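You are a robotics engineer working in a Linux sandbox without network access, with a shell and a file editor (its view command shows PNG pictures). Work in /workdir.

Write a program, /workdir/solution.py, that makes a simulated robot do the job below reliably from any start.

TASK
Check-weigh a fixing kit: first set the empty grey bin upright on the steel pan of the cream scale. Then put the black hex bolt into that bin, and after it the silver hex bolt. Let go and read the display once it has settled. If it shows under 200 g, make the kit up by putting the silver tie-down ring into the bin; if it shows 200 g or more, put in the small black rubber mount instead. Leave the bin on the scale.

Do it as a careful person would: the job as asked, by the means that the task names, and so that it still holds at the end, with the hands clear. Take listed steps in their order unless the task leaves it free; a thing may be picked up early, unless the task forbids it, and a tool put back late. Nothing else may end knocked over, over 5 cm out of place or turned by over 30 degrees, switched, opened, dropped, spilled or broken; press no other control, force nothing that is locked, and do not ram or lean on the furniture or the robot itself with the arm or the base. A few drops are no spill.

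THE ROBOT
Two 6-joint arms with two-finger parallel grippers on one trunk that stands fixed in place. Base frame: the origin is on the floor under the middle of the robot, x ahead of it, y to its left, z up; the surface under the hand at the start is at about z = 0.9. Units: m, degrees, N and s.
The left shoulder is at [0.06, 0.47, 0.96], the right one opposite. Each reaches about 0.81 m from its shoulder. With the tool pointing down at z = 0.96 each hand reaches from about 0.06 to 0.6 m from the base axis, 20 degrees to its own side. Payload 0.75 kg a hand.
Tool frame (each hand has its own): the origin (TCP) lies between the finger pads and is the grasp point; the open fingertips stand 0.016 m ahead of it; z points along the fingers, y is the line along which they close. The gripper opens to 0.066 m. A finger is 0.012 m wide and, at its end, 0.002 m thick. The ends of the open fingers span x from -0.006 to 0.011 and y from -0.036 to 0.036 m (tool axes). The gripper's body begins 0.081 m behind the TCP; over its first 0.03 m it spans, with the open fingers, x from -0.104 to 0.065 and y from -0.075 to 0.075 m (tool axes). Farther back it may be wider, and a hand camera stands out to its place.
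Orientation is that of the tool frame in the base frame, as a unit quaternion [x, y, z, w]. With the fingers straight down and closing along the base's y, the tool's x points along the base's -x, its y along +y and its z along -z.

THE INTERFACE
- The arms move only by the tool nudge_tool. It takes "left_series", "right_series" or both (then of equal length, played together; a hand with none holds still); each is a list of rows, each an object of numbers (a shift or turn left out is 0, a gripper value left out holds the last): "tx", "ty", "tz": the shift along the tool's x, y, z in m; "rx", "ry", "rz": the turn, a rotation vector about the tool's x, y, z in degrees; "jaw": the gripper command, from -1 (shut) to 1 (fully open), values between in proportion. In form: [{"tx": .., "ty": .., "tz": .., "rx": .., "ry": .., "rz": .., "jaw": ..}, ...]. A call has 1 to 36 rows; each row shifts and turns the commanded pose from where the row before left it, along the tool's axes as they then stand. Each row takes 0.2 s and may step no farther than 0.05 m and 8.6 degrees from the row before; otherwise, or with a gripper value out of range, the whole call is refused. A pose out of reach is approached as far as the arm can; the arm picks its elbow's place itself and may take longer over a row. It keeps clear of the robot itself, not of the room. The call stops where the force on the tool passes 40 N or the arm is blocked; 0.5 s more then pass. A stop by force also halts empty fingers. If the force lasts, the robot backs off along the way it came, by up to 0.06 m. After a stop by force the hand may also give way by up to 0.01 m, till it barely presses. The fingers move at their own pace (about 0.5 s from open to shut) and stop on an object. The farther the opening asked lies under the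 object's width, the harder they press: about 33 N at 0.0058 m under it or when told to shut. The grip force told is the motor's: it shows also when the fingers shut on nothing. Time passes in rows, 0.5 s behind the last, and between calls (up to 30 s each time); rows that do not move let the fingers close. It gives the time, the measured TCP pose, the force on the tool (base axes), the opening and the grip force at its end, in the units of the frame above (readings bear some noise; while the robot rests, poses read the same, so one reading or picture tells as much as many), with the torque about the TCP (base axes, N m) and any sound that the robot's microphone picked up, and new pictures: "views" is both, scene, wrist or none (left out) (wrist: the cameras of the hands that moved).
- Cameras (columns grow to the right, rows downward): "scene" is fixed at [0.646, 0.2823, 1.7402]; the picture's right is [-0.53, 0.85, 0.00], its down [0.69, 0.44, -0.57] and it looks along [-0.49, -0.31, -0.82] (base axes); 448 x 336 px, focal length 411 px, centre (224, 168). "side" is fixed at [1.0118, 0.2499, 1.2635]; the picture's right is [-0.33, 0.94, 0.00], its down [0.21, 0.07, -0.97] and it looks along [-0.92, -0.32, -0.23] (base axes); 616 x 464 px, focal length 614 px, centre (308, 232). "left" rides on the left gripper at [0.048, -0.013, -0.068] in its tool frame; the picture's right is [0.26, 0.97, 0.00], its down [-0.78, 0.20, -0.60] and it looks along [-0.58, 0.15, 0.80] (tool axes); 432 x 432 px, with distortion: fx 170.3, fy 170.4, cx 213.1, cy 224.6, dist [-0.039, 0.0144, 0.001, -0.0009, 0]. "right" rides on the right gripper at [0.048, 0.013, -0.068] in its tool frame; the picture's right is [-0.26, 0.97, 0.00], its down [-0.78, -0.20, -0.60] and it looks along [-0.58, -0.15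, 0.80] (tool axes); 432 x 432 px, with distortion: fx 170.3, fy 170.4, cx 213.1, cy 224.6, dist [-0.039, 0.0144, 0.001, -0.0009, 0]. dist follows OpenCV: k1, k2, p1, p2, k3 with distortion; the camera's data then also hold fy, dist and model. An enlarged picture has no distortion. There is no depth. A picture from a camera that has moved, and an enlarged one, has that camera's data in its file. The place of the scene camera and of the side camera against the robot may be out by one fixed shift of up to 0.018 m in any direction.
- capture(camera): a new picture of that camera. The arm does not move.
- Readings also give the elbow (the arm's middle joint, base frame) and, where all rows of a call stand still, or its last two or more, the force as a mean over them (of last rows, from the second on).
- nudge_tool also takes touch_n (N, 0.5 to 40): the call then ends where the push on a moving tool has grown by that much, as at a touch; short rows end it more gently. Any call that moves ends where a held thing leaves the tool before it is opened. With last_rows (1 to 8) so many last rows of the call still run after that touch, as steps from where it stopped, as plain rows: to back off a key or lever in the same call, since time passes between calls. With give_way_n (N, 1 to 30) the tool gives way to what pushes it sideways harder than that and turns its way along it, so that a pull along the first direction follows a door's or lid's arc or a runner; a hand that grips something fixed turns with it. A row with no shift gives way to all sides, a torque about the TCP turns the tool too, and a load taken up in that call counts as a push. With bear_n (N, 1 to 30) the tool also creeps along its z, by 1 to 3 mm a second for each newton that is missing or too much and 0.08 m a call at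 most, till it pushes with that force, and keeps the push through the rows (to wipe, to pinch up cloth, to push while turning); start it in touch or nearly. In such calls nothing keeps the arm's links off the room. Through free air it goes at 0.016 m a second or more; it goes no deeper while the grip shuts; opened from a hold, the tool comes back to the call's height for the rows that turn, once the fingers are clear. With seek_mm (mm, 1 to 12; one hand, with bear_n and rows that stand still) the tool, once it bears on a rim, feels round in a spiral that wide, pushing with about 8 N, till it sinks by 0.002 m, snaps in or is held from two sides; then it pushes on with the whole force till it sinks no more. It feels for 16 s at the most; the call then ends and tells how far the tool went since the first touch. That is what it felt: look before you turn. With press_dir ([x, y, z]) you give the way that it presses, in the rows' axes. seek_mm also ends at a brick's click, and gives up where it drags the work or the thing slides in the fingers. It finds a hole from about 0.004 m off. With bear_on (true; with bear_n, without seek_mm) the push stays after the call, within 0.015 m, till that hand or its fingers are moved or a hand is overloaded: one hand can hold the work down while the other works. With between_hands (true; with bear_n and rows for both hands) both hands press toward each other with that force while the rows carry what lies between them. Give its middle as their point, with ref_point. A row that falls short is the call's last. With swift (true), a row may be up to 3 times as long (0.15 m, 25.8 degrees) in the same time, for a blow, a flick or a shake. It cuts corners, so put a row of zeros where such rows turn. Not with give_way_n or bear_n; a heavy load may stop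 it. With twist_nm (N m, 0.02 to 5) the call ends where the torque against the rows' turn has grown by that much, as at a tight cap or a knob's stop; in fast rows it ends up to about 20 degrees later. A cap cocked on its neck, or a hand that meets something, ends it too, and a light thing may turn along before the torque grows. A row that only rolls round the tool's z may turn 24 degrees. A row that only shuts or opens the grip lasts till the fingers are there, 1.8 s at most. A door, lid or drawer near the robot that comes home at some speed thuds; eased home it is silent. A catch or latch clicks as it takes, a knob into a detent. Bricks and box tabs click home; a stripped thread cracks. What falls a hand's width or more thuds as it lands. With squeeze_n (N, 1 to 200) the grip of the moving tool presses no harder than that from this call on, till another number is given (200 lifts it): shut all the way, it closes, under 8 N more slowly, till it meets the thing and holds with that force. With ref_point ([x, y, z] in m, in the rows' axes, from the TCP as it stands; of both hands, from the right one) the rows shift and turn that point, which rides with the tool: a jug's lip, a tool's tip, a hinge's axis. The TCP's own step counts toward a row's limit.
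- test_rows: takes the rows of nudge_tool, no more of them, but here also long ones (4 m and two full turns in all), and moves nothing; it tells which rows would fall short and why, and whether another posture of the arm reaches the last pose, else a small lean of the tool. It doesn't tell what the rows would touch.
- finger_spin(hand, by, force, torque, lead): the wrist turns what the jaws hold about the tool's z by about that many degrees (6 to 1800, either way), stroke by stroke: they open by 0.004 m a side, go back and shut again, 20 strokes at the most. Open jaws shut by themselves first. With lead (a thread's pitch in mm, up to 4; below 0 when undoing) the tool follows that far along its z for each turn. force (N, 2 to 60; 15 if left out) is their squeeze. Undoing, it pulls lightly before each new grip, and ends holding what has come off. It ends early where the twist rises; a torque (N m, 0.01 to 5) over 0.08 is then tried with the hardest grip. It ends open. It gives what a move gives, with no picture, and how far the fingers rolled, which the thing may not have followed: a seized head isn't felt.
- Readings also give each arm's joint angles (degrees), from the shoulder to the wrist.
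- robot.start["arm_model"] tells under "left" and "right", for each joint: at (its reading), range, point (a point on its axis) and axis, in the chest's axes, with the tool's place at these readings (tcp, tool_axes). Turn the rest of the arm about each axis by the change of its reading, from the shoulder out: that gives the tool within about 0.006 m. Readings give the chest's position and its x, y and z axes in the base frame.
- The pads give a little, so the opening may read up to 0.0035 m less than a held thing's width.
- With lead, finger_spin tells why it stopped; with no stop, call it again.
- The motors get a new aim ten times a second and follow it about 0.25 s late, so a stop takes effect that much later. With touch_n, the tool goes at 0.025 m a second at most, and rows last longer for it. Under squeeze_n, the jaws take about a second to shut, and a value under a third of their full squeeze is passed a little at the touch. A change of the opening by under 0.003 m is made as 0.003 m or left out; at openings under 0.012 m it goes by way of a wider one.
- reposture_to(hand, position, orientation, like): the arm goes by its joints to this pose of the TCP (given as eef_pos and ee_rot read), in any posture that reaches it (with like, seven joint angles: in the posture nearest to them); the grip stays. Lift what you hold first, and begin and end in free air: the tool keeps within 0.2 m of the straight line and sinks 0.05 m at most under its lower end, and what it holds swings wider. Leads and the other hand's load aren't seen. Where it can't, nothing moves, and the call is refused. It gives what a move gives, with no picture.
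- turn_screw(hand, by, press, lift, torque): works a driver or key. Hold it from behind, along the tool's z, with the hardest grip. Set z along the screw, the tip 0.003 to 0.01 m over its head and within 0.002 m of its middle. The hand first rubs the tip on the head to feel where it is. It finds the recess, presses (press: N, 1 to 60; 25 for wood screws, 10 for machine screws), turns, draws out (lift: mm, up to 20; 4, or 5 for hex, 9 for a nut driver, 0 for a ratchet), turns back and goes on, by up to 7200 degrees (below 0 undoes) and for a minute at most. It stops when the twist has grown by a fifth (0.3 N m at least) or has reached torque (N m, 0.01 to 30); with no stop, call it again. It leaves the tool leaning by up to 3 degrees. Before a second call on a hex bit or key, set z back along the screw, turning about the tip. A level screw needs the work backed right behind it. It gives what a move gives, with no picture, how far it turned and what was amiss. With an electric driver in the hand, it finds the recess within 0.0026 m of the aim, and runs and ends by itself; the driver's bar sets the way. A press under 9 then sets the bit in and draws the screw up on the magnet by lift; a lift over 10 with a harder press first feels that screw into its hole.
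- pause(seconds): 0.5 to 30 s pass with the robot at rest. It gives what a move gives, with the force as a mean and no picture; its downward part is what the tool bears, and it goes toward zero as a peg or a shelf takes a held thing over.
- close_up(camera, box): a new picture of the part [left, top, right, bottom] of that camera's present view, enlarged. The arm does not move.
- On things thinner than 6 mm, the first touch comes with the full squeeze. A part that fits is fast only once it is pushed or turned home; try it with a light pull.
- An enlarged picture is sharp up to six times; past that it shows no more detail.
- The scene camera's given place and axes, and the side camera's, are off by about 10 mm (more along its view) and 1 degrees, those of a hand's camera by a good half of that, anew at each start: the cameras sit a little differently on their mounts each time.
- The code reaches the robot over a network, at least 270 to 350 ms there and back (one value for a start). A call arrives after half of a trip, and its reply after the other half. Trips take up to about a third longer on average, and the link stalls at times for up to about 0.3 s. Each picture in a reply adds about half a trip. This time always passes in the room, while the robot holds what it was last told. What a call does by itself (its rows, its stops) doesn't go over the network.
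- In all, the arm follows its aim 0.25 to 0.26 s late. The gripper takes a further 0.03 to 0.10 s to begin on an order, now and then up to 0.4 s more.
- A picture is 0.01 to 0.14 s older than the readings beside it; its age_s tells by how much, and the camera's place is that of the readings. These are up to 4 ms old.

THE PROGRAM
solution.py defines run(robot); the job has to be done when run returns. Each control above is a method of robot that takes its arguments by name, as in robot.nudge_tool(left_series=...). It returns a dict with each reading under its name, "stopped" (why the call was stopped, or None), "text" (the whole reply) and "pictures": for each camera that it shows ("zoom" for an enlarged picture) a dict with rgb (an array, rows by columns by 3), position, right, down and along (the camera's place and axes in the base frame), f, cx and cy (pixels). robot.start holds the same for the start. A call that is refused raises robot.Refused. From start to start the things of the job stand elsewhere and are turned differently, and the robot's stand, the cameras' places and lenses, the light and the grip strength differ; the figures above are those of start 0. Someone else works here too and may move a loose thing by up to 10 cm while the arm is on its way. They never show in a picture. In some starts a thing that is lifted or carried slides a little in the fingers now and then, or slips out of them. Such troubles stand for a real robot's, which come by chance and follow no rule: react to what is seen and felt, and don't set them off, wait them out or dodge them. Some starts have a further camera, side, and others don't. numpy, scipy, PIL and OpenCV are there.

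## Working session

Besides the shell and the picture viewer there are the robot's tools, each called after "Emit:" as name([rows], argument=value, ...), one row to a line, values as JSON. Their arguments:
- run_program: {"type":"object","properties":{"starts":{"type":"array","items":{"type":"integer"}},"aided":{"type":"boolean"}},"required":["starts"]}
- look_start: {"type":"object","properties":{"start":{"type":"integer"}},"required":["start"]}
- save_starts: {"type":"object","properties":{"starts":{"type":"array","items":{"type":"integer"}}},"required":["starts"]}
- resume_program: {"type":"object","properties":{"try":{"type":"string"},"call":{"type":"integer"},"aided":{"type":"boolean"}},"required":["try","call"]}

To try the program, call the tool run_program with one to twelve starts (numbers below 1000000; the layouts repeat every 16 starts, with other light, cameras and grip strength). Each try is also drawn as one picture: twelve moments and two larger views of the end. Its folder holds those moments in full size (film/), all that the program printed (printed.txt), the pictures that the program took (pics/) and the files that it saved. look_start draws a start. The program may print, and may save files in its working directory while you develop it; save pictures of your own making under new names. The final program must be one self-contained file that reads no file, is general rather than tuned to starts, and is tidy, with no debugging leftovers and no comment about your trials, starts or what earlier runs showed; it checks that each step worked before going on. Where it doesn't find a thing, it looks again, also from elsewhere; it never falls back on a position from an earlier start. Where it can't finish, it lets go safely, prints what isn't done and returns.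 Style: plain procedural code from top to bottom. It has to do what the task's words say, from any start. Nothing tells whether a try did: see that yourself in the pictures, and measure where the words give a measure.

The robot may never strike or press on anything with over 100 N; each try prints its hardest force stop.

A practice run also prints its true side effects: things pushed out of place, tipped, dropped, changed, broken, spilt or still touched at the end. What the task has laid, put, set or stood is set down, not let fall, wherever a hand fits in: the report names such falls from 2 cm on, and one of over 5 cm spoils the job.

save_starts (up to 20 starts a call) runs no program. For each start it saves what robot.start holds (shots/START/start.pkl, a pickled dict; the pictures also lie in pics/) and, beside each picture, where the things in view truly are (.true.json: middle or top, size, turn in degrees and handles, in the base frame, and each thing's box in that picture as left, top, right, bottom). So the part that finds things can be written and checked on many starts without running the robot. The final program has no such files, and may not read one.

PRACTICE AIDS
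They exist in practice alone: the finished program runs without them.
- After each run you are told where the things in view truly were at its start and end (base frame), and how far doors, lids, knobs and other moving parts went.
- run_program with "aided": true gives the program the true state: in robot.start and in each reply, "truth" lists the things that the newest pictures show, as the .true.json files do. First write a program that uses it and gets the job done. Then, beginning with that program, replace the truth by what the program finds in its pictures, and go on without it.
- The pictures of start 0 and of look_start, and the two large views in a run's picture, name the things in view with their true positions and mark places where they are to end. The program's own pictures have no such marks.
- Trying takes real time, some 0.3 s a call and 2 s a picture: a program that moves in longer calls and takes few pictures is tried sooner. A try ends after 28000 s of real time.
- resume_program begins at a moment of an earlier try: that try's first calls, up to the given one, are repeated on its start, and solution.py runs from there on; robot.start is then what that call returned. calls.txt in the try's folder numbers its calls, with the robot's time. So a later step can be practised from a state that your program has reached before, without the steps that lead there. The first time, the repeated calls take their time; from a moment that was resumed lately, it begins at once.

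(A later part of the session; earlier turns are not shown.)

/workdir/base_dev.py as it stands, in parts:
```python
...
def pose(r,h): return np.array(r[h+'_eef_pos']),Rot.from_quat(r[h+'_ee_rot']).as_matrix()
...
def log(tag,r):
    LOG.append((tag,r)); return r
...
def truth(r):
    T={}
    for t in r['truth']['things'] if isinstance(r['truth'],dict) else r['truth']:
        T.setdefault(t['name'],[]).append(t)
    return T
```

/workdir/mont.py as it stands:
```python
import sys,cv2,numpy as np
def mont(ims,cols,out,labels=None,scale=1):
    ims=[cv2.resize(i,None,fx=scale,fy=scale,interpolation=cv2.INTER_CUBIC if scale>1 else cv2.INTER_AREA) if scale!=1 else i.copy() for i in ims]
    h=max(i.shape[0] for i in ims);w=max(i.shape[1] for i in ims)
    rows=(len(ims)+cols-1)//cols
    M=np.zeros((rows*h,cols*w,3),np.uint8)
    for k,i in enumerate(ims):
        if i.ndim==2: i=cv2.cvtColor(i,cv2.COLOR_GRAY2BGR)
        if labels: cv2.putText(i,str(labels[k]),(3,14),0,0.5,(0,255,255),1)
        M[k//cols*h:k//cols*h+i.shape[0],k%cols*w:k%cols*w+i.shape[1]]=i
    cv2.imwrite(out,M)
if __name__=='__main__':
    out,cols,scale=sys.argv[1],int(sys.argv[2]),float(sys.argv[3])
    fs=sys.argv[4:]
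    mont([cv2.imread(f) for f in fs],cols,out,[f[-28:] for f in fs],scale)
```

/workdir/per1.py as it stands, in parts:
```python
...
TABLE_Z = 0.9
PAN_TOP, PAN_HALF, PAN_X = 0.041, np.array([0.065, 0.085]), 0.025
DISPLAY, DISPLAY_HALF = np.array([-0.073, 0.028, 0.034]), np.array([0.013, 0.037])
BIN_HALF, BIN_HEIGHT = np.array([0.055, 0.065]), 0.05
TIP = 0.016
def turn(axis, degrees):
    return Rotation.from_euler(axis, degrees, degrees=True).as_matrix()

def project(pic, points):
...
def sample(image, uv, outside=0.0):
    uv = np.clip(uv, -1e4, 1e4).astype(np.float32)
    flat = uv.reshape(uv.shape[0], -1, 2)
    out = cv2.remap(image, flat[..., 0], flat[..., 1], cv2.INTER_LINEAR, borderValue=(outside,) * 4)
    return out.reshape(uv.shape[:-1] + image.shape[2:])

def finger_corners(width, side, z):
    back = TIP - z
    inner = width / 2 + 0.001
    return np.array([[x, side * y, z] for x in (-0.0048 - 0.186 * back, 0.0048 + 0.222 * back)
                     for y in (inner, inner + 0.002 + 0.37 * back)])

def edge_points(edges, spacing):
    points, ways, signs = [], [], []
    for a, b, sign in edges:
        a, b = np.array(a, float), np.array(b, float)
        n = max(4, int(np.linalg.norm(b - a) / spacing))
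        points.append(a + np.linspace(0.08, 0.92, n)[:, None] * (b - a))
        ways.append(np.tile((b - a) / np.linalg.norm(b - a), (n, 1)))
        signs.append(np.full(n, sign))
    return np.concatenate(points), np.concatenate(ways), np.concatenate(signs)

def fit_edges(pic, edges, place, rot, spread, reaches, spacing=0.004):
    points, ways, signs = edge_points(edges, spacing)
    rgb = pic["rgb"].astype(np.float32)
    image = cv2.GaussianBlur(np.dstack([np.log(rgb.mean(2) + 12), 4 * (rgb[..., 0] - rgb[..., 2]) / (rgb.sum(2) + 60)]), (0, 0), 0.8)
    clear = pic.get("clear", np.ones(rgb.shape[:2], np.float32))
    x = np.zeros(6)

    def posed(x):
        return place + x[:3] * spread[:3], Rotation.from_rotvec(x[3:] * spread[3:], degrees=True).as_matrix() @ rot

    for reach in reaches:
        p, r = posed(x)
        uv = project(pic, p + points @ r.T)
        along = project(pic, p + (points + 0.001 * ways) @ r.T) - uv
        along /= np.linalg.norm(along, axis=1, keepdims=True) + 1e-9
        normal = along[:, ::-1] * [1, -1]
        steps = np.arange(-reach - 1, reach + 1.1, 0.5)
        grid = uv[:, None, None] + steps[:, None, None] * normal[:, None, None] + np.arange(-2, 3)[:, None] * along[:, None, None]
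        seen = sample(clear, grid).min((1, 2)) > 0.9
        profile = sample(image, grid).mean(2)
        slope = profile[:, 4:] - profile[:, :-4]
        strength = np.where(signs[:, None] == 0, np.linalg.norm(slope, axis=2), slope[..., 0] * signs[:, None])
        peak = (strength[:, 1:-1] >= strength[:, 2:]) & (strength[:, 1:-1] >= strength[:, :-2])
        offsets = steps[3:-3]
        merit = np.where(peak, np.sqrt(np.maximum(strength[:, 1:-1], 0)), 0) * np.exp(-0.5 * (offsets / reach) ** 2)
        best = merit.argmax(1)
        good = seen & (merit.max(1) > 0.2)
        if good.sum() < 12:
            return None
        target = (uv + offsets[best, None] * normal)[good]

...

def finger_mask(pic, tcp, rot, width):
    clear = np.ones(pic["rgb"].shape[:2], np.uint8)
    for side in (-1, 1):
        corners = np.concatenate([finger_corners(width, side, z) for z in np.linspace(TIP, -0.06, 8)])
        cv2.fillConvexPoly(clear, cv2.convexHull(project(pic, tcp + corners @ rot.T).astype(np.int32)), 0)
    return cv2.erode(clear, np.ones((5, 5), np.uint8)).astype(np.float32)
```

View /workdir/tmp/b.png

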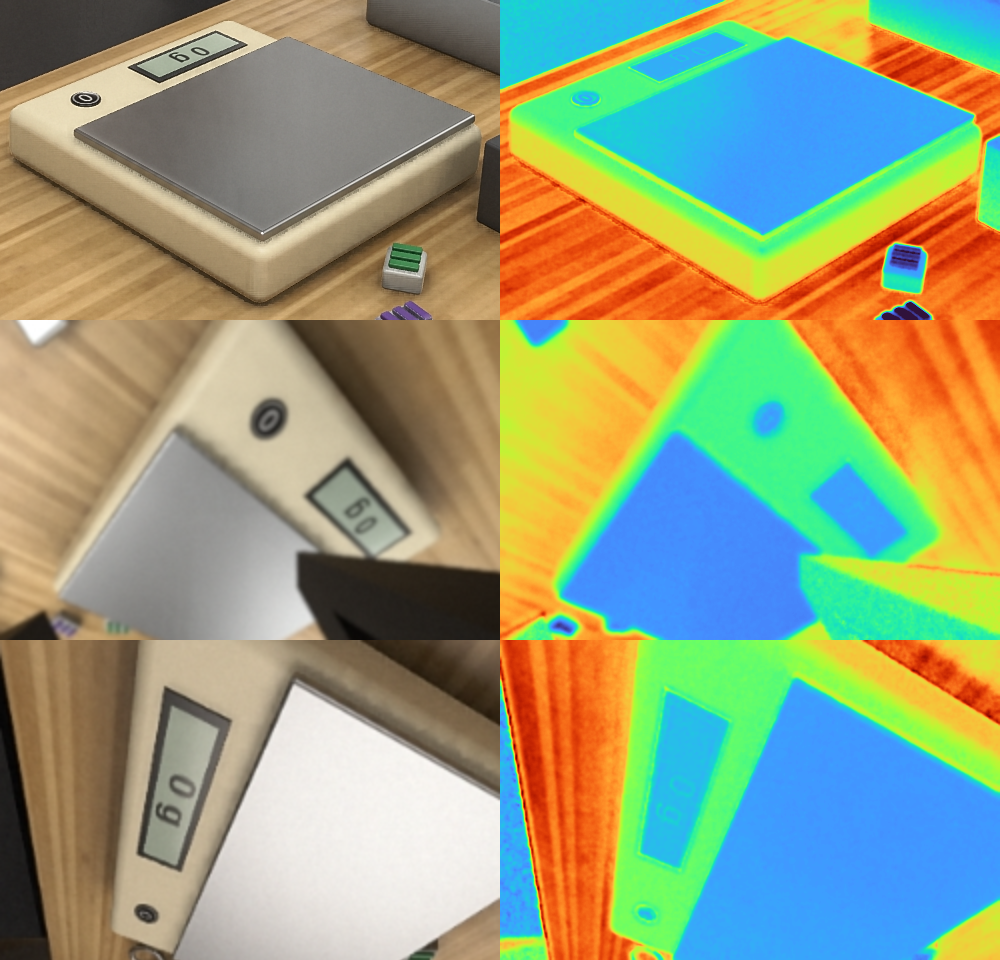

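```bash
cd /workdir; python3 - <<'E'
s=open('per1.py').read()
a=s.index('def edge_points'); b=s.index('def finger_mask')
new='''def edge_points(edges, spacing):
    points, ways, kinds = [], [], []
    for a, b, kind in edges:
        n = max(4, int(np.linalg.norm(b - a) / spacing))
        points.append(a + np.linspace(0.08, 0.92, n)[:, None] * (b - a))
        ways.append(np.tile((b - a) / np.linalg.norm(b - a), (n, 1)))
        kinds.append(np.tile(kind, (n, 1)))
    return np.concatenate(points), np.concatenate(ways), np.concatenate(kinds)

def light_and_warmth(pic):
    rgb = cv2.GaussianBlur(pic["rgb"].astype(np.float32), (0, 0), 0.8)
    return np.dstack([rgb.mean(2) / np.percentile(rgb.mean(2), 70), 8 * (rgb[..., 0] - rgb[..., 2]) / (rgb.sum(2) + 40)]).astype(np.float32)

def across(pic, points, ways):
    uv = project(pic, points)
    along = project(pic, points + 0.001 * ways) - uv
    along /= np.linalg.norm(along, axis=-1, keepdims=True) + 1e-9
    return uv, along, along[..., ::-1] * [-1, 1]

def fit_edges(pic, edges, place, rot, spread, reaches, spacing=0.004, pivot=None):
    points, ways, kinds = edge_points(edges, spacing)
    image = light_and_warmth(pic)
    clear = pic.get("clear", np.ones(image.shape[:2], np.float32))
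    pivot = place if pivot is None else pivot
    x = np.zeros(6)

    def posed(x):
        swing = Rotation.from_rotvec(x[3:] * spread[3:], degrees=True).as_matrix()
        return pivot + swing @ (place - pivot) + x[:3] * spread[:3], swing @ rot

    for reach in reaches:
        p, r = posed(x)
        uv, along, normal = across(pic, p + points @ r.T, ways @ r.T)
        steps = np.arange(-reach - 1.5, reach + 1.6, 0.25)
        grid = uv[:, None, None] + steps[:, None, None] * normal[:, None, None] + np.arange(-2, 3)[:, None] * along[:, None, None]
        seen = sample(clear, grid[:, np.abs(steps) < 4]).min((1, 2)) > 0.9
        profile = sample(image, grid).mean(2)
        slope = profile[:, 10:] - profile[:, :-10]
        strength = np.where(kinds.any(1)[:, None], (slope * kinds[:, None]).sum(2), np.linalg.norm(slope, axis=2))
        peak = (strength[:, 1:-1] >= strength[:, 2:]) & (strength[:, 1:-1] >= strength[:, :-2])
        peak &= sample(clear, grid[:, 6:-6, 2]) > 0.9
        offsets = steps[6:-6]
        merit = np.where(peak, np.sqrt(np.maximum(strength[:, 1:-1], 0)), 0) * np.exp(-0.5 * (offsets / reach) ** 2)
        good = seen & (merit.max(1) > 0.2)
        if good.sum() < 12:
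            return None
        target = (uv + offsets[merit.argmax(1), None] * normal)[good]

        def misfit(x):
            p, r = posed(x)
            return ((project(pic, p + points[good] @ r.T) - target) * normal[good]).sum(1)

        soft = max(0.7, reach / 3)
        x = least_squares(lambda x: np.r_[np.sign(m := misfit(x)) * np.sqrt(np.log1p((m / soft) ** 2)), x], x, max_nfev=10).x
    p, r = posed(x)
    return {"place": p, "rot": r, "support": (np.abs(misfit(x)) < 1.2).sum() / max(seen.sum(), 1), "seen": seen.mean(),
            "dbg": (project(pic, p + points @ r.T), target, good, normal[good])}

def rectangle(centre, half, z):
    return [np.array([centre[0] + a * half[0], centre[1] + b * half[1], z]) for a, b in ((-1, -1), (1, -1), (1, 1), (-1, 1))]

def outline(corners, kind):
    return [(a, b, kind) for a, b in zip(corners, corners[1:] + corners[:1])]

def scale_edges(q=None):
    q = np.r_[DISPLAY, DISPLAY_HALF, 0] if q is None else q
    return (outline(rectangle((PAN_X, 0), PAN_HALF + q[5], PAN_TOP - 0.0005), (0, 1))
            + outline(rectangle(q, q[3:5], q[2]), (0.5, 0.5)))

def finger_edges(width):
    edges = []
    for side in (-1, 1):
        tip, base = finger_corners(width, side, TIP), finger_corners(width, side, -0.015)
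        edges += [(a, b, (-side, 0)) for a, b in ((base[0], tip[0]), (tip[0], tip[2]), (tip[3], base[3]))]
    return edges

def calibrate_mount(pic, tcp, rot, width):
    points, ways, kinds = edge_points(finger_edges(width), 0.004)
    light = np.log(cv2.GaussianBlur(pic["rgb"].astype(np.float32).mean(2), (0, 0), 1.5) + 12)
    out = 3 * kinds[:, :1] * across(pic, tcp + points @ rot.T, ways @ rot.T)[2]
    shifts = np.stack(np.meshgrid(*[np.arange(-0.022, 0.0221, 0.002)] * 3), -1).reshape(-1, 1, 3)
    uv = project(pic, tcp + (points + shifts) @ rot.T)
    score = np.minimum(sample(light, uv + out) - sample(light, uv - out), 1).mean(1)
    fit = fit_edges(pic, finger_edges(width), tcp + rot @ shifts[score.argmax(), 0], rot, np.array([0.005] * 3 + [0.01] * 3), (5, 3, 2), 0.002)
    return fit, score.max()

'''
open('per1.py','w').write(s[:a]+new+s[b:])
E
cat > g5.py <<'E'
from per1 import *
from base_dev import pose,truth
import pickle,sys
from mont import mont
np.set_printoptions(precision=1,suppress=True,linewidth=200)
ims=[];D=[]
for s in (0,1,5,7):
    L=pickle.load(open(f'runs/005_start{s}/log.pkl','rb'))
    c=np.array(truth(L[0][1])['parts scale'][0]['centre']);c[2]=0.9
    P=L[1][1]['pictures']['zoom']
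    fit=fit_edges(P,scale_edges(),c,np.eye(3),np.array([0.02]*3+[1]*3),(40,30,20,14,10,6,4,3,2))
    print('scene',(fit['place']-c)*1000,fit['support']); D.append((s,'scene',P,None,fit,c))
    for h in('right','left'):
        r=L[0][1];p,R=pose(r,h)
        fit,sc=calibrate_mount(r['pictures'][h],p,R,0.066)
        m=R.T@(p-fit['place']); print(s,h,'mount',m*1000,round(sc,2),round(fit['support'],2))
        for r in [r]+[r for t,r in L if t=='go_'+h and h in r['pictures']]:
            P=dict(r['pictures'][h]);p,R=pose(r,h);P['position']=P['position']+R@m
            P['clear']=finger_mask(P,p,R,0.066)
            fit=fit_edges(P,scale_edges(),c,np.eye(3),np.array([0.01]*3+[5]*3),(30,20,14,10,6,4,3,2),pivot=p)
            if fit and fit['seen']>0.55 and fit['support']>0.6: D.append((s,h,P,r,fit,c))
print(len(D))
q=np.r_[DISPLAY,DISPLAY_HALF,0]
def pts(q,n):
    return np.concatenate([a+np.linspace(0.08,0.92,k)[:,None]*(b-a) for (a,b,_),k in zip(scale_edges(q),n)])
for it in range(3):
    n=[max(4,int(np.linalg.norm(b-a)/0.004)) for a,b,_ in scale_edges(q)]
    fits=[fit_edges(P,scale_edges(q),f['place'],f['rot'],np.array([0.05]*3+[15]*3),(4,3,2)) for s,h,P,r,f,c in D]
    D=[d[:4]+(f,d[5]) for d,f in zip(D,fits)]
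    H=np.zeros((6,6));g=np.zeros(6)
    for s,h,P,r,f,c in D:
        _,t,good,nn=f['dbg']
        def res(z):
            Rr=Rotation.from_rotvec(z[9:12]).as_matrix()@f['rot']
            return ((project(P,f['place']+z[6:9]+pts(q+z[:6],n)[good]@Rr.T)-t)*nn).sum(1)
        r0=res(np.zeros(12));J=np.stack([(res(1e-6*e)-r0)/1e-6 for e in np.eye(12)],1)
        w=1/np.sqrt(1+(r0/0.7)**2);J=J*w[:,None];r0=r0*w
        A,B=J[:,:5],J[:,6:];Pn=np.eye(len(B))-B@np.linalg.pinv(B)
        H[:5,:5]+=A.T@Pn@A;g[:5]+=A.T@Pn@r0
    q[:5]-=np.linalg.solve(H[:5,:5],g[:5]);print(q*1000)
for s,h,P,r,fit,c in D:
    if r is None: print('scene',(fit['place']-c)*1000,Rotation.from_matrix(fit['rot']).as_rotvec(degrees=True));continue
    p,R=pose(r,h);E=fit['rot'].T; pt=c+E@(p-fit['place'])
    e=Rotation.from_matrix(E).as_rotvec(degrees=True)
    print(s,h[0],np.array(r[h+'_joint angles'])[[0,4,5,6]].round(0),'dp',(pt-p)*1000,'E',e,round(fit['seen'],2),round(fit['support'],2))
E
time python3 g5.py
```

```text
scene [ 6.4 14.3 25.3] 0.7857142857142857
0 right mount [-1.1  2.3 -6.5] 0.96 0.97
0 left mount [-10.2  -4.6  -7.5] 0.88 0.93
scene [ 9.4 12.6 26.7] 0.7908163265306123
1 right mount [-4.5  1.2 -5.3] 0.9 0.99
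1 left mount [ 1.6 -1.6 -5.2] 0.92 0.96
scene [  5.3 -31.2  14.2] 0.7704081632653061
5 right mount [-4.5 -2.4  1.8] 0.97 0.8
5 left mount [-6.3  6.3 -2. ] 0.89 1.0
scene [ 28.2 -29.3  20.4] 0.9387755102040817
7 right mount [-6.5  1.7  3.6] 0.97 0.93
7 left mount [-10.    0.9 -10.3] 0.83 1.0
60
[-71.8  28.1  34.5  13.   36.9   0. ]
[-69.9  28.3  35.4  12.9  36.8   0. ]
[-67.5  28.3  36.8  12.9  36.8   0. ]
scene [ 6.9 17.8 33.1] [-0.   0.2  0. ]
0 r [ 49.   0. 106.  49.] dp [-17.8  16.6  18.3] E [-4.3 -2.  -2.1] 0.6 0.83
0 r [ 54.   0. 104.  54.] dp [ 9.5  6.7 -6.1] E [-0.7  1.7  1.1] 0.62 0.83
0 r [ 49.  -0.  91. -41.] dp [ 9.2  8.5 -7.5] E [-0.2  1.7  0.9] 0.81 0.89
0 r [54. -2. 74.  4.] dp [ 8.6  7.7 -6.6] E [-1.   1.9  0.3] 0.84 0.9
0 r [ 66. -28.  78.  69.] dp [ 10.7   1.4 -12.9] E [1.4 2.  0.8] 0.8 0.87
0 r [ 47.  22.  66. -48.] dp [ 9.3  7.5 -5.8] E [-0.5  2.  -0. ] 0.95 0.79
0 r [ 55.  -0. 103.  54.] dp [13.2  8.2 -8.4] E [-0.1  2.5  1.6] 0.69 0.83
0 l [ 49.   0.  90. -41.] dp [ 9.3 -3.7 -6.4] E [ 1.   2.8 -1.1] 0.85 0.91
0 l [53. -1. 74.  4.] dp [  4.6  -2.9 -17.9] E [0.6 0.5 0.2] 0.81 0.84
0 l [57. -4. 58.  8.] dp [  8.   -0.7 -22.2] E [ 0.8  0.2 -0.3] 0.71 0.94
0 l [ 66. -27.  78.  68.] dp [ 12.9   1.5 -19.2] E [ 1.1  1.3 -0.2] 0.72 0.83
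0 l [ 47.  22.  66. -48.] dp [ 10.   -5.5 -11.4] E [ 0.2  2.4 -1.2] 0.91 0.75
scene [10.9 15.7 31.5] [-0.5  0.8 -0.4]
1 r [ 54.  -0. 104.  54.] dp [12.3 15.3 -5. ] E [-0.1  2.3  3.7] 0.64 0.79
1 r [ 49.   0.  90. -41.] dp [ 7.9 10.9 -3. ] E [0.2 1.1 3.8] 0.77 0.85
1 r [54. -1. 74.  4.] dp [ 7.7 10.5 -2.9] E [-0.5  1.   3.4] 0.81 0.86
1 r [57. -5. 58.  8.] dp [ 6.6  4.  -9.3] E [ 1.2 -0.1  2.3] 0.81 0.77
1 r [ 66. -28.  78.  68.] dp [  8.2   4.4 -12.8] E [1.3 1.2 3.3] 0.77 0.85
1 r [ 54.  -0. 104.  54.] dp [  3.   13.9 -13.2] E [ 1.1 -0.   2.9] 0.61 0.78
1 l [ 61.   0. 121.  61.] dp [ 13.    5.5 -20.9] E [-2.4  1.6 -0.3] 0.8 0.75
1 l [ 54.   0. 103.  54.] dp [-19.8 -18.1  -8.8] E [ 3.1 -5.8  2.7] 0.65 0.8
1 l [ 49.   0.  90. -41.] dp [ 7.6 -6.  -2.5] E [0.7 2.3 0.1] 0.79 0.88
1 l [49.  0. 90. 48.] dp [-7.8 -5.3  1.8] E [ 0.3 -3.4  1.2] 0.49 0.69
1 l [54. -1. 74.  4.] dp [  2.6  -5.6 -14.5] E [-1.   0.7  1.3] 0.86 0.79
1 l [57. -4. 58.  8.] dp [  6.6  -3.6 -18. ] E [-1.6  0.5  0.6] 0.76 0.91
1 l [ 66. -27.  78.  68.] dp [  5.2  -1.9 -16.2] E [-1.5  0.   0.8] 0.91 0.72
1 l [ 47.  22.  66. -48.] dp [  7.2  -6.5 -10. ] E [-0.8  2.   0.6] 0.96 0.79
1 l [ 54.   0. 104.  54.] dp [-24.6 -19.8 -12.8] E [ 3.2 -7.6  2.7] 0.68 0.78
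scene [  5.3 -32.7  17.1] [-0.2 -0.2  0.7]
5 r [ 60.   0. 109.  60.] dp [ 11.9   3.9 -18.6] E [-2.3 -2.6  1.8] 0.63 0.75
5 r [ 55.   0. 104.  55.] dp [17.2  4.3 -8.6] E [-3.4 -0.4  2.8] 0.68 0.83
5 r [ 49.   0.  90. -41.] dp [11.4  6.5 -7.1] E [-3.6 -1.   2.9] 0.8 0.89
5 r [53. -1. 74.  4.] dp [14.5  8.  -2.3] E [-4.7  1.1  2.1] 0.82 0.86
5 r [57. -4. 57.  8.] dp [  8.6   3.2 -14.1] E [-2.3 -1.7  1.9] 0.8 0.78
5 r [ 66. -28.  78.  68.] dp [13.   4.2 -7.5] E [-2.2 -1.7  1.4] 0.73 1.0
5 r [ 47.  22.  66. -48.] dp [  8.9   7.2 -11.2] E [-3.8 -0.   2.9] 0.93 0.83
5 r [ 54.   0. 104.  54.] dp [18.7  5.4 -8.9] E [-3.5 -0.4  2.9] 0.72 0.86
5 l [ 60.   0. 114.  60.] dp [ -4.2  -0.9 -29.6] E [-5.3  1.9  0.4] 0.67 0.8
5 l [ 54.   0. 104.  54.] dp [ -8.1  -6.4 -28.7] E [-6.4  2.   2.8] 0.58 0.94
5 l [ 49.   0.  90. -40.] dp [ 0.6 -6.3 -2.7] E [-2.5  5.3  2.6] 0.76 0.89
5 l [49.  0. 90. 48.] dp [  4.8 -13.9   4.2] E [-0.1  7.5  2.6] 0.61 0.72
5 l [53. -1. 74.  4.] dp [ 4.  -5.7 -3.2] E [-3.   7.1  2.7] 0.87 0.83
5 l [57. -4. 57.  8.] dp [  3.1  -3.1 -15.6] E [-4.1  4.6  2.4] 0.73 0.94
5 l [ 66. -28.  78.  68.] dp [  6.5   0.7 -22.4] E [-4.8  5.2  1.8] 0.84 0.79
5 l [ 47.  21.  66. -47.] dp [ 5.8 -5.5 -1.6] E [-3.6  5.7  3. ] 0.94 0.78
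scene [ 26.6 -28.3  19.4] [-0.5 -0.1  0.1]
7 r [ 60.   0. 109.  60.] dp [ 14.    6.  -21.5] E [-0.7 -3.7  7. ] 0.58 0.89
7 r [ 55.   0. 104.  55.] dp [16.7  9.7 -6.6] E [-2.8 -0.9  6.5] 0.69 0.84
7 r [ 49.   0.  90. -41.] dp [10.7  9.7 -7.2] E [-3.  -2.   6.9] 0.79 0.93
7 r [53. -1. 74.  4.] dp [13.5 10.6 -2.6] E [-3.9 -1.   6.2] 0.81 0.85
7 r [57. -4. 57.  8.] dp [  8.1   6.1 -11.2] E [-2.3 -4.   5.9] 0.75 0.8
7 r [ 66. -27.  78.  68.] dp [12.1  8.  -6.4] E [-2.7 -2.6  6.2] 0.74 0.95
7 r [ 47.  22.  66. -48.] dp [  7.9  10.2 -11.8] E [-2.7 -3.3  5.9] 0.96 0.83
7 r [ 54.   0. 104.  54.] dp [17.4  9.7 -8.5] E [-2.6 -1.4  6.6] 0.71 0.83
7 l [ 54.   0. 104.  54.] dp [ -0.3  -6.  -33.7] E [-0.6 -4.7  2.6] 0.57 0.77
7 l [ 49.   0.  90. -41.] dp [ 9.5 -6.5 -6.6] E [ 1.8 -0.9  0.1] 0.86 0.9
7 l [53. -1. 74.  4.] dp [  3.1  -8.1 -16.7] E [ 0.8 -2.7  1.4] 0.81 0.84
7 l [57. -4. 58.  8.] dp [  5.7  -8.3 -18.7] E [ 0.4 -2.1  1. ] 0.65 0.95
7 l [ 66. -28.  78.  69.] dp [ 12.   -6.6 -13.9] E [ 0.3 -1.9  0.4] 0.76 0.86
real	0m18.497s
user	0m18.543s
sys	0m0.378s
```

```bash
cd /workdir; sed -i 's/np.array(\[0.065, 0.085\]), 0.025/np.array([0.068, 0.088]), 0.025/; s/np.array(\[-0.073, 0.028, 0.034\]), np.array(\[0.013, 0.037\])/np.array([-0.073, 0.03, 0.034]), np.array([0.0135, 0.0385])/' per1.py; python3 g5.py | awk 'NR<17 || /^scene/ || /^[157] /'
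```

```text
scene [-2.   7.9  5. ] 0.970873786407767
0 right mount [-1.1  2.3 -6.5] 0.96 0.97
0 left mount [-10.2  -4.6  -7.5] 0.88 0.93
scene [-2.3  3.9 10.8] 0.9611650485436893
1 right mount [-4.5  1.2 -5.3] 0.9 0.99
1 left mount [ 1.6 -1.6 -5.2] 0.92 0.96
scene [ 23.8 -48.9  46.1] 0.8009708737864077
5 right mount [-4.5 -2.4  1.8] 0.97 0.8
5 left mount [-6.3  6.3 -2. ] 0.89 1.0
scene [  8.4 -11.4  -3.7] 1.0
7 right mount [-6.5  1.7  3.6] 0.97 0.93
7 left mount [-10.    0.9 -10.3] 0.83 1.0
64
[-71.3  29.3  36.8  13.4  38.    0. ]
[-71.1  29.5  37.   13.4  38.1   0. ]
[-71.1  29.6  37.1  13.4  38.1   0. ]
scene [-1.3  9.3  7.6] [0.4 0.2 0. ]
scene [-1.8  4.3 11.1] [-0.3  0.4 -0.3]
1 r [ 54.  -0. 104.  54.] dp [ 4.  10.8 -0.6] E [0.7 1.5 2.7] 0.65 1.0
1 r [ 49.   0.  90. -41.] dp [ 2.4  5.9 -2.8] E [1.4 1.1 2.5] 0.76 0.97
1 r [54. -1. 74.  4.] dp [ 2.8  6.1 -0.4] E [0.4 0.6 2.4] 0.82 0.97
1 r [57. -5. 58.  8.] dp [ 2.9  3.9 -0.8] E [0.3 0.3 2.2] 0.81 0.92
1 r [ 66. -28.  78.  68.] dp [ 1.8  4.4 -5.3] E [0.6 1.4 3.1] 0.78 0.96
1 r [ 47.  21.  66. -48.] dp [3.4 5.4 0.4] E [ 0.9 -0.6  1.5] 0.97 0.94
1 r [ 54.  -0. 104.  54.] dp [ 2.8  8.4 -2.9] E [1.4 1.1 2.8] 0.64 0.94
1 l [ 61.   0. 121.  61.] dp [  2.4   6.6 -13.3] E [-2.3  0.6 -0. ] 0.8 0.98
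1 l [ 54.   0. 103.  54.] dp [ 3.8  0.6 -9.3] E [-1.4  1.7  0.6] 0.67 0.99
1 l [ 49.   0.  90. -41.] dp [ 1.7 -1.7 -4.1] E [-0.4  1.3  0.9] 0.79 0.99
1 l [54. -1. 74.  4.] dp [ 3.  -0.3 -7.1] E [-1.1  1.8  1.1] 0.87 0.97
1 l [57. -4. 58.  8.] dp [  1.2  -2.4 -11.6] E [-1.1  0.2  0.7] 0.77 0.92
1 l [ 66. -27.  78.  68.] dp [ 3.9 -1.8 -8.3] E [-0.8  1.1  1. ] 0.92 0.94
1 l [ 47.  22.  66. -48.] dp [ 2.9 -1.8 -4.1] E [-0.7  1.8  0.8] 0.96 0.98
1 l [ 54.   0. 104.  54.] dp [ 4.  -0.3 -9.9] E [-1.5  1.6  0.6] 0.69 0.99
scene [ 25.7 -51.2  49.7] [-8.5  5.   4.1]
5 r [ 60.   0. 109.  60.] dp [ 8.2  1.5 -9. ] E [-2.4 -2.   1.2] 0.65 0.94
5 r [ 55.   0. 104.  55.] dp [ 6.6  2.6 -4.7] E [-3.1 -1.4  1.2] 0.72 1.0
5 r [ 49.   0.  90. -41.] dp [ 6.2  1.7 -5.5] E [-2.7 -0.9  1.6] 0.8 1.0
5 r [53. -1. 74.  4.] dp [ 6.4  3.  -4.6] E [-3.6 -1.4  1.5] 0.8 0.96
5 r [57. -4. 57.  8.] dp [ 4.9  3.8 -6.6] E [-3.3 -1.4  1.6] 0.81 0.96
5 r [ 66. -28.  78.  68.] dp [ 6.7  2.7 -2.2] E [-2.4 -2.1  1.3] 0.75 1.0
5 r [ 47.  22.  66. -48.] dp [ 2.8  3.  -9.3] E [-3.4 -1.5  2.1] 0.93 0.96
5 r [ 54.   0. 104.  54.] dp [ 7.3  3.  -5.3] E [-3.1 -1.6  1.3] 0.72 1.0
5 l [ 60.   0. 114.  60.] dp [ -2.7   5.1 -15.5] E [-5.6  3.8 -0.1] 0.67 1.0
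5 l [ 54.   0. 104.  54.] dp [-2.9 -3.  -6.8] E [-4.4  4.9  1.8] 0.59 1.0
5 l [ 49.   0.  90. -40.] dp [-4.7 -2.2 -4.8] E [-3.7  4.3  3.1] 0.75 1.0
5 l [49.  0. 90. 48.] dp [-3.8 -3.8 -5.2] E [-5.   4.9  3.1] 0.62 1.0
5 l [53. -1. 74.  4.] dp [-2.5 -0.8 -5. ] E [-4.2  5.3  2.9] 0.85 0.97
5 l [57. -4. 57.  8.] dp [ -2.8  -0.9 -10.3] E [-4.   3.8  2.4] 0.74 0.99
5 l [ 66. -28.  78.  68.] dp [ -0.6  -0.9 -14.1] E [-3.5  5.2  2.5] 0.87 0.94
5 l [ 47.  21.  66. -47.] dp [ 0.7 -1.   2.3] E [-3.8  4.8  3.3] 0.94 0.99
5 l [ 54.   0. 104.  54.] dp [-3.1 -3.2 -7.3] E [-4.6  4.9  1.5] 0.58 1.0
scene [ 11.1 -13.9  -1. ] [-0.4 -0.3  0.3]
7 r [ 60.   0. 109.  60.] dp [  4.9   2.8 -20.3] E [ 0.4 -4.9  5.7] 0.61 0.93
7 r [ 55.   0. 104.  55.] dp [ 5.8  6.1 -4.3] E [-2.1 -2.3  5. ] 0.69 1.0
7 r [ 49.   0.  90. -41.] dp [ 5.3  4.9 -6.1] E [-2.2 -2.2  5.8] 0.79 1.0
7 r [53. -1. 74.  4.] dp [ 5.5  6.  -4. ] E [-3.1 -3.4  5.7] 0.79 0.96
7 r [57. -4. 57.  8.] dp [ 3.   7.4 -4.3] E [-3.4 -4.2  5.3] 0.75 0.96
7 r [ 66. -27.  78.  68.] dp [ 5.3  7.8 -0.1] E [-3.3 -2.9  5.9] 0.78 0.98
7 r [ 47.  22.  66. -48.] dp [ 2.2  6.3 -9.1] E [-2.6 -4.5  5.4] 0.97 0.97
7 r [ 54.   0. 104.  54.] dp [ 6.7  6.1 -5.7] E [-1.9 -2.7  5.2] 0.72 0.99
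7 l [ 54.   0. 104.  54.] dp [  6.7  -2.3 -11.6] E [ 1.2 -1.2  1.3] 0.59 0.99
7 l [ 49.   0.  90. -41.] dp [ 3.9 -2.  -7.2] E [ 0.9 -1.9  0.8] 0.85 0.99
7 l [53. -1. 74.  4.] dp [ 3.9 -3.  -8.9] E [ 0.7 -1.4  1.1] 0.82 0.96
7 l [57. -4. 58.  8.] dp [ -0.2  -5.9 -13.5] E [ 0.4 -2.9  1. ] 0.66 0.96
7 l [ 66. -28.  78.  69.] dp [ 5.1 -6.2 -8. ] E [ 0.7 -2.3  0.7] 0.77 0.94
7 l [ 47.  22.  66. -48.] dp [  2.3  -3.5 -10.3] E [ 0.9 -1.   1.2] 0.91 0.97
7 l [ 54.  -0. 104.  54.] dp [  6.2  -3.4 -12.6] E [ 1.  -1.3  1.2] 0.6 0.99
```

```bash
cd /workdir; df -h /workdir | tail -1; sed -i 's/np.array(\[-0.073, 0.03, 0.034\]), np.array(\[0.0135, 0.0385\])/np.array([-0.0712, 0.0296, 0.037]), np.array([0.0134, 0.0381])/' per1.py; cat > per2.py <<'E'
from per1 import *

def box(low, high):
    return np.array([[x, y, z] for x in (low[0], high[0]) for y in (low[1], high[1]) for z in (low[2], high[2])])

def rod(a, b, radius, sides=12):
    a, b = np.array(a, float), np.array(b, float)
    u = np.cross(b - a, [0, 0, 1] if abs(b[2] - a[2]) < 1e-6 else [1, 0, 0])
    v = np.cross(b - a, u)
    angles = np.arange(sides)[:, None] * 2 * np.pi / sides
    ring = radius * (np.cos(angles) * u / np.linalg.norm(u) + np.sin(angles) * v / np.linalg.norm(v))
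    return np.concatenate([a + ring, b + ring])

HOOP = [(0.0155 * np.cos(a), 0.009 + 0.0155 * np.sin(a), 0.004) for a in np.radians(np.arange(0, 361, 30))]
SOLIDS = {
    "bolt": [rod((-0.021, 0, 0.0065), (-0.015, 0, 0.0065), 0.0075, 6), rod((-0.015, 0, 0.0065), (0.021, 0, 0.0065), 0.004)],
    "ring": [box((-0.0195, -0.0265, 0.002), (0.0195, -0.0075, 0.0145))] + [rod(a, b, 0.0027, 6) for a, b in zip(HOOP, HOOP[1:])],
    "mount": [rod((0, 0, 0), (0, 0, 0.022), 0.015), rod((0, 0, 0.022), (0, 0, 0.04), 0.003)],
    "bin": [box((-0.054, -0.064, 0), (0.054, 0.064, 0.05))],
    "scale": [box((-0.098, -0.093, 0), (0.098, 0.093, 0.03)), box((-0.043, -0.088, 0.04), (0.093, 0.088, 0.041)),
              box((-0.085, -0.0085, 0.036), (-0.058, 0.068, 0.037))],
}
SYMMETRY = {"bolt": 360, "ring": 360, "mount": 1, "bin": 180, "scale": 360}

def top_view(pic, centre, count, step):
    offsets = np.arange(-count, count + 1) * step
    grid = np.stack(np.meshgrid(centre[0] + offsets, centre[1] + offsets, [centre[2]], indexing="ij"), -1)[:, :, 0]
    uv = project(pic, grid)
    clear = pic.get("clear", np.ones(pic["rgb"].shape[:2], np.float32))
    return sample(pic["rgb"].astype(np.float32), uv), sample(clear, uv) > 0.99

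def silhouette(shape, eye, centre, yaw, count, step):
    paint = np.zeros((2 * count + 1,) * 2, np.uint8)
    rot = turn("z", yaw)
    for k, solid in enumerate(SOLIDS[shape]):
        points = solid @ rot.T
        flat = (eye - centre)[:2] + (points - (eye - centre))[:, :2] * (eye[2] - centre[2]) / (eye[2] - centre[2] - points[:, 2:])
        corners = np.round((flat[:, ::-1] / step + count) * 16).astype(np.int32)
        cv2.fillConvexPoly(paint, cv2.convexHull(corners), 140 if shape == "scale" and k == 0 else 255, cv2.LINE_8, 4)
    return paint.astype(np.float32) / 255

def match(pic, shape, centre, radius, yaws, step, keep=1):
    """Best places for a shape within radius of centre, by its outline against the warm wood."""
    centre = np.array(centre, float)
    eye = pic["position"]
    corners = np.concatenate(SOLIDS[shape])
    slant = np.linalg.norm((eye - centre)[:2]) / (eye[2] - centre[2])
    margin = 0.014 if shape in ("bin", "scale") else 0.008
    top = corners[:, 2].max()
    size = int(((np.linalg.norm(corners[:, :2], axis=1).max() + top * slant) / (1 - top / (eye[2] - centre[2])) + margin) / step) + 1
    count = int(radius / step)
    rgb, valid = top_view(pic, centre, count + size, step)
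    if valid.mean() < 0.05:
        return []
    warmth = rgb[..., 0] - rgb[..., 2]
    wood = max(np.percentile(warmth[valid], 80), 25)
    grey = np.where(valid, 1 - np.clip(warmth / wood, 0, 1.1), 0).astype(np.float32)
    valid = valid.astype(np.float32)
    best, best_yaw = np.zeros((2 * count + 1,) * 2), np.zeros((2 * count + 1,) * 2)
    for yaw in yaws:
        paint = cv2.resize(silhouette(shape, eye, centre, yaw, 3 * size + 1, step / 3), (2 * size + 1,) * 2, interpolation=cv2.INTER_AREA)
        near = (ndimage.distance_transform_edt(paint < 0.3) * step < margin).astype(np.float32)
        paint = cv2.GaussianBlur(paint, (0, 0), 0.7) * near
        n, g, gg, t, tt, gt = (cv2.matchTemplate(a, b, cv2.TM_CCORR) for a, b in (
            (valid, near), (grey, near), (grey * grey, near), (valid, paint), (valid, paint * paint), (grey, paint)))
        n = np.maximum(n, 1)
        score = (gt - g * t / n) / np.sqrt(np.maximum(tt - t * t / n, 1) * (np.maximum(gg - g * g / n, 0) + n * 0.1 ** 2))
        score *= np.clip(t / paint.sum() / 0.8, 0, 1)
        best_yaw[score > best] = yaw
        best = np.maximum(best, score)
    best = best.astype(np.float32)
    peaks = np.argwhere((best == cv2.dilate(best, np.ones((size // 2 * 2 + 1,) * 2))) & (best > 0.3))
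    peaks = sorted(peaks, key=lambda ij: -best[tuple(ij)])[:keep]
    return [{"place": centre + np.r_[(ij - count) * step, 0], "yaw": best_yaw[tuple(ij)], "score": float(best[tuple(ij)])} for ij in peaks]

def search(pic, shape, centre, radius, keep=4):
    large = shape in ("bin", "scale")
    step = 0.004 if large else 0.0015
    found = []
    for rough in match(pic, shape, centre, radius, np.arange(0, SYMMETRY[shape], 12 if large else 15), step, keep):
        fine = match(pic, shape, rough["place"], 6 * step, np.arange(0, SYMMETRY[shape], 15) + rough["yaw"], step)
        if fine:
            yaws = fine[0]["yaw"] + (np.arange(-10, 11, 2) if SYMMETRY[shape] > 1 else np.zeros(1))
            found += match(pic, shape, fine[0]["place"], 3 * step, yaws, step / 2)
    return sorted(found, key=lambda f: -f["score"])

def shade(pic, found):
    rgb, valid = top_view(pic, found["place"], 50, 0.0008)
    paint = silhouette("bolt", pic["position"], found["place"], found["yaw"], 50, 0.0008)
    light = rgb.mean(2)
    core = cv2.erode(paint, np.ones((3, 3))) > 0.5
    around = (ndimage.distance_transform_edt(paint < 0.5) * 0.0008 // 0.006 == 1) & valid
    return np.mean(light[core]) / np.median(light[around])
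E
cat > g7.py <<'E'
from per2 import *
import pickle,json,time,glob
np.set_printoptions(precision=0,suppress=True,linewidth=200)
def things(s):
    T={}
    for f in glob.glob(f'shots/{s}/pics/*.true.json'):
        for t in json.load(open(f))['things']:
            if 'centre' in t: T[(t['name'],tuple(t['centre']))]=t
    o={}
    for (n,c),t in T.items(): o.setdefault(n,[]).append(t)
    return o
if __name__=='__main__':
  for s in range(16):
    st=pickle.load(open(f'shots/{s}/start.pkl','rb'));T=things(s);P=st['pictures']['scene']
    line=f'{s}'
    for shape,name,c,rad in(('scale','parts scale',(0.42,0,0.9),0.25),('bin','parts bin',(0.4,0.25,0.9),0.3)):
        t0=time.time();F=search(P,shape,c,rad)
        line+=f' | {shape} {time.time()-t0:.1f}s'
        for f in F[:3]:
            e=(f['place']-T[name][0]['centre'])[:2]*1000
            ty=T[name][0]['yaw']+(90 if shape=='scale' else 0)
            line+=f" {f['score']:.2f} {e} {(f['yaw']-ty+90)%SYMMETRY[shape]-90:.0f};"
    print(line)
E
python3 g7.py
```

```text
/dev/vda        252G  1.6G   80G   2% /
0 | scale 0.8s 0.90 [-4.  6.] 0; 0.58 [-40. 246.] 173; 0.44 [220. -98.] -22; | bin 0.4s 0.91 [-4.  5.] 0; 0.74 [  80. -259.] -60; 0.73 [  80. -203.] -58;
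1 | scale 0.9s 0.84 [-10.  -2.] 0; 0.59 [-16. 214.] -28; 0.50 [ 218. -106.] -24; | bin 0.5s 0.87 [-8. -2.] 0; 0.68 [  10. -214.] 36; 0.49 [-230.  162.] 34;
2 | scale 0.8s 0.81 [36. 30.] -2; 0.40 [-156.  184.] 152; 0.40 [-146. -220.] 156; | bin 0.6s 0.87 [33. 15.] 3; 0.58 [  55. -307.] -57; 0.50 [-171.   99.] 37;
3 | scale 0.9s 0.89 [22.  2.] 0; 0.54 [-68. 264.] 49; 0.54 [228. 120.] 188; | bin 0.5s 0.70 [ 119. -286.] -53; 0.69 [23. -4.] -3; 0.68 [ 281. -192.] 39;
4 | scale 1.0s 0.87 [-12.  18.] 0; 0.58 [-40. 334.] 88; 0.46 [196. 138.] 192; | bin 0.6s 0.88 [-16.  28.] 1; 0.74 [  44. -338.] 83; 0.68 [ 208. -246.] -3;
5 | scale 0.8s 0.91 [ -4. -26.] 2; 0.70 [-38. 240.] 0; 0.59 [ 246. -116.] -6; | bin 0.5s 0.90 [ -8. -32.] 2; 0.69 [  30. -318.] 8; 0.66 [ 190. -204.] -80;
6 | scale 0.7s 0.89 [12. 24.] -2; 0.40 [-180. -218.] 152; 0.39 [-222.  120.] 0; | bin 0.5s 0.93 [13. 22.] -1; 0.65 [  47. -204.] -13; 0.46 [-189.   84.] -13;
7 | scale 0.9s 0.89 [ 10. -14.] 0; 0.65 [ -2. 268.] -9; 0.55 [218. 102.] 185; | bin 0.5s 0.90 [ 12. -20.] 0; 0.69 [  40. -306.] -44; 0.68 [ 204. -210.] 48;
8 | scale 0.8s 0.90 [8. 6.] 0; 0.41 [-196. -188.] 154; 0.40 [-194. -306.] 158; | bin 0.4s 0.92 [7. 5.] 0; 0.69 [  43. -283.] -90; 0.48 [-201.  151.] -90;
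9 | scale 1.0s 0.83 [-12.  20.] 0; 0.56 [198. 132.] 178; 0.42 [-210. -206.] 156; | bin 0.5s 0.73 [ 254. -188.] -11; 0.67 [  78. -306.] 83; 0.64 [-16.  28.] 1;
10 | scale 0.8s 0.86 [ 14. -24.] 0; 0.66 [-26. 226.] -84; 0.45 [208.  96.] 128; | bin 0.4s 0.90 [ 15. -19.] -1; 0.71 [  91. -227.] -20; 0.63 [ 255. -131.] -23;
11 | scale 0.9s 0.85 [-8. -8.] 0; 0.61 [-28. 218.] -88; 0.40 [-204. -204.] 152; | bin 0.5s 0.88 [ -5. -12.] 0; 0.67 [  47. -226.] 72; 0.47 [-191.  130.] 70;
12 | scale 0.8s 0.80 [8. 8.] 2; 0.64 [ 44. 326.] 150; 0.60 [254. -82.] -4; | bin 0.5s 0.87 [12.  3.] -1; 0.67 [  22. -335.] 19; 0.63 [ 190. -217.] -73;
13 | scale 0.8s 0.91 [-2. 14.] 0; 0.43 [-264.  164.] 89; 0.40 [-234. -160.] 166; | bin 0.4s 0.93 [ 0. 10.] -1; 0.81 [ 330. -376.] 73; 0.71 [  70. -320.] 73;
14 | scale 0.9s 0.89 [ 10. -36.] 0; 0.62 [-10. 216.] 2; 0.57 [ 286. -134.] 92; | bin 0.6s 0.85 [  7. -48.] -1; 0.78 [  27. -302.] -33; 0.64 [ 181. -206.] 65;
15 | scale 0.8s 0.84 [16. -6.] 2; 0.40 [-192.  128.] 154; 0.40 [-198. -234.] 156; | bin 0.5s 0.90 [21. -5.] 0; 0.68 [  85. -331.] 22; 0.57 [-155.  119.] 22;
```

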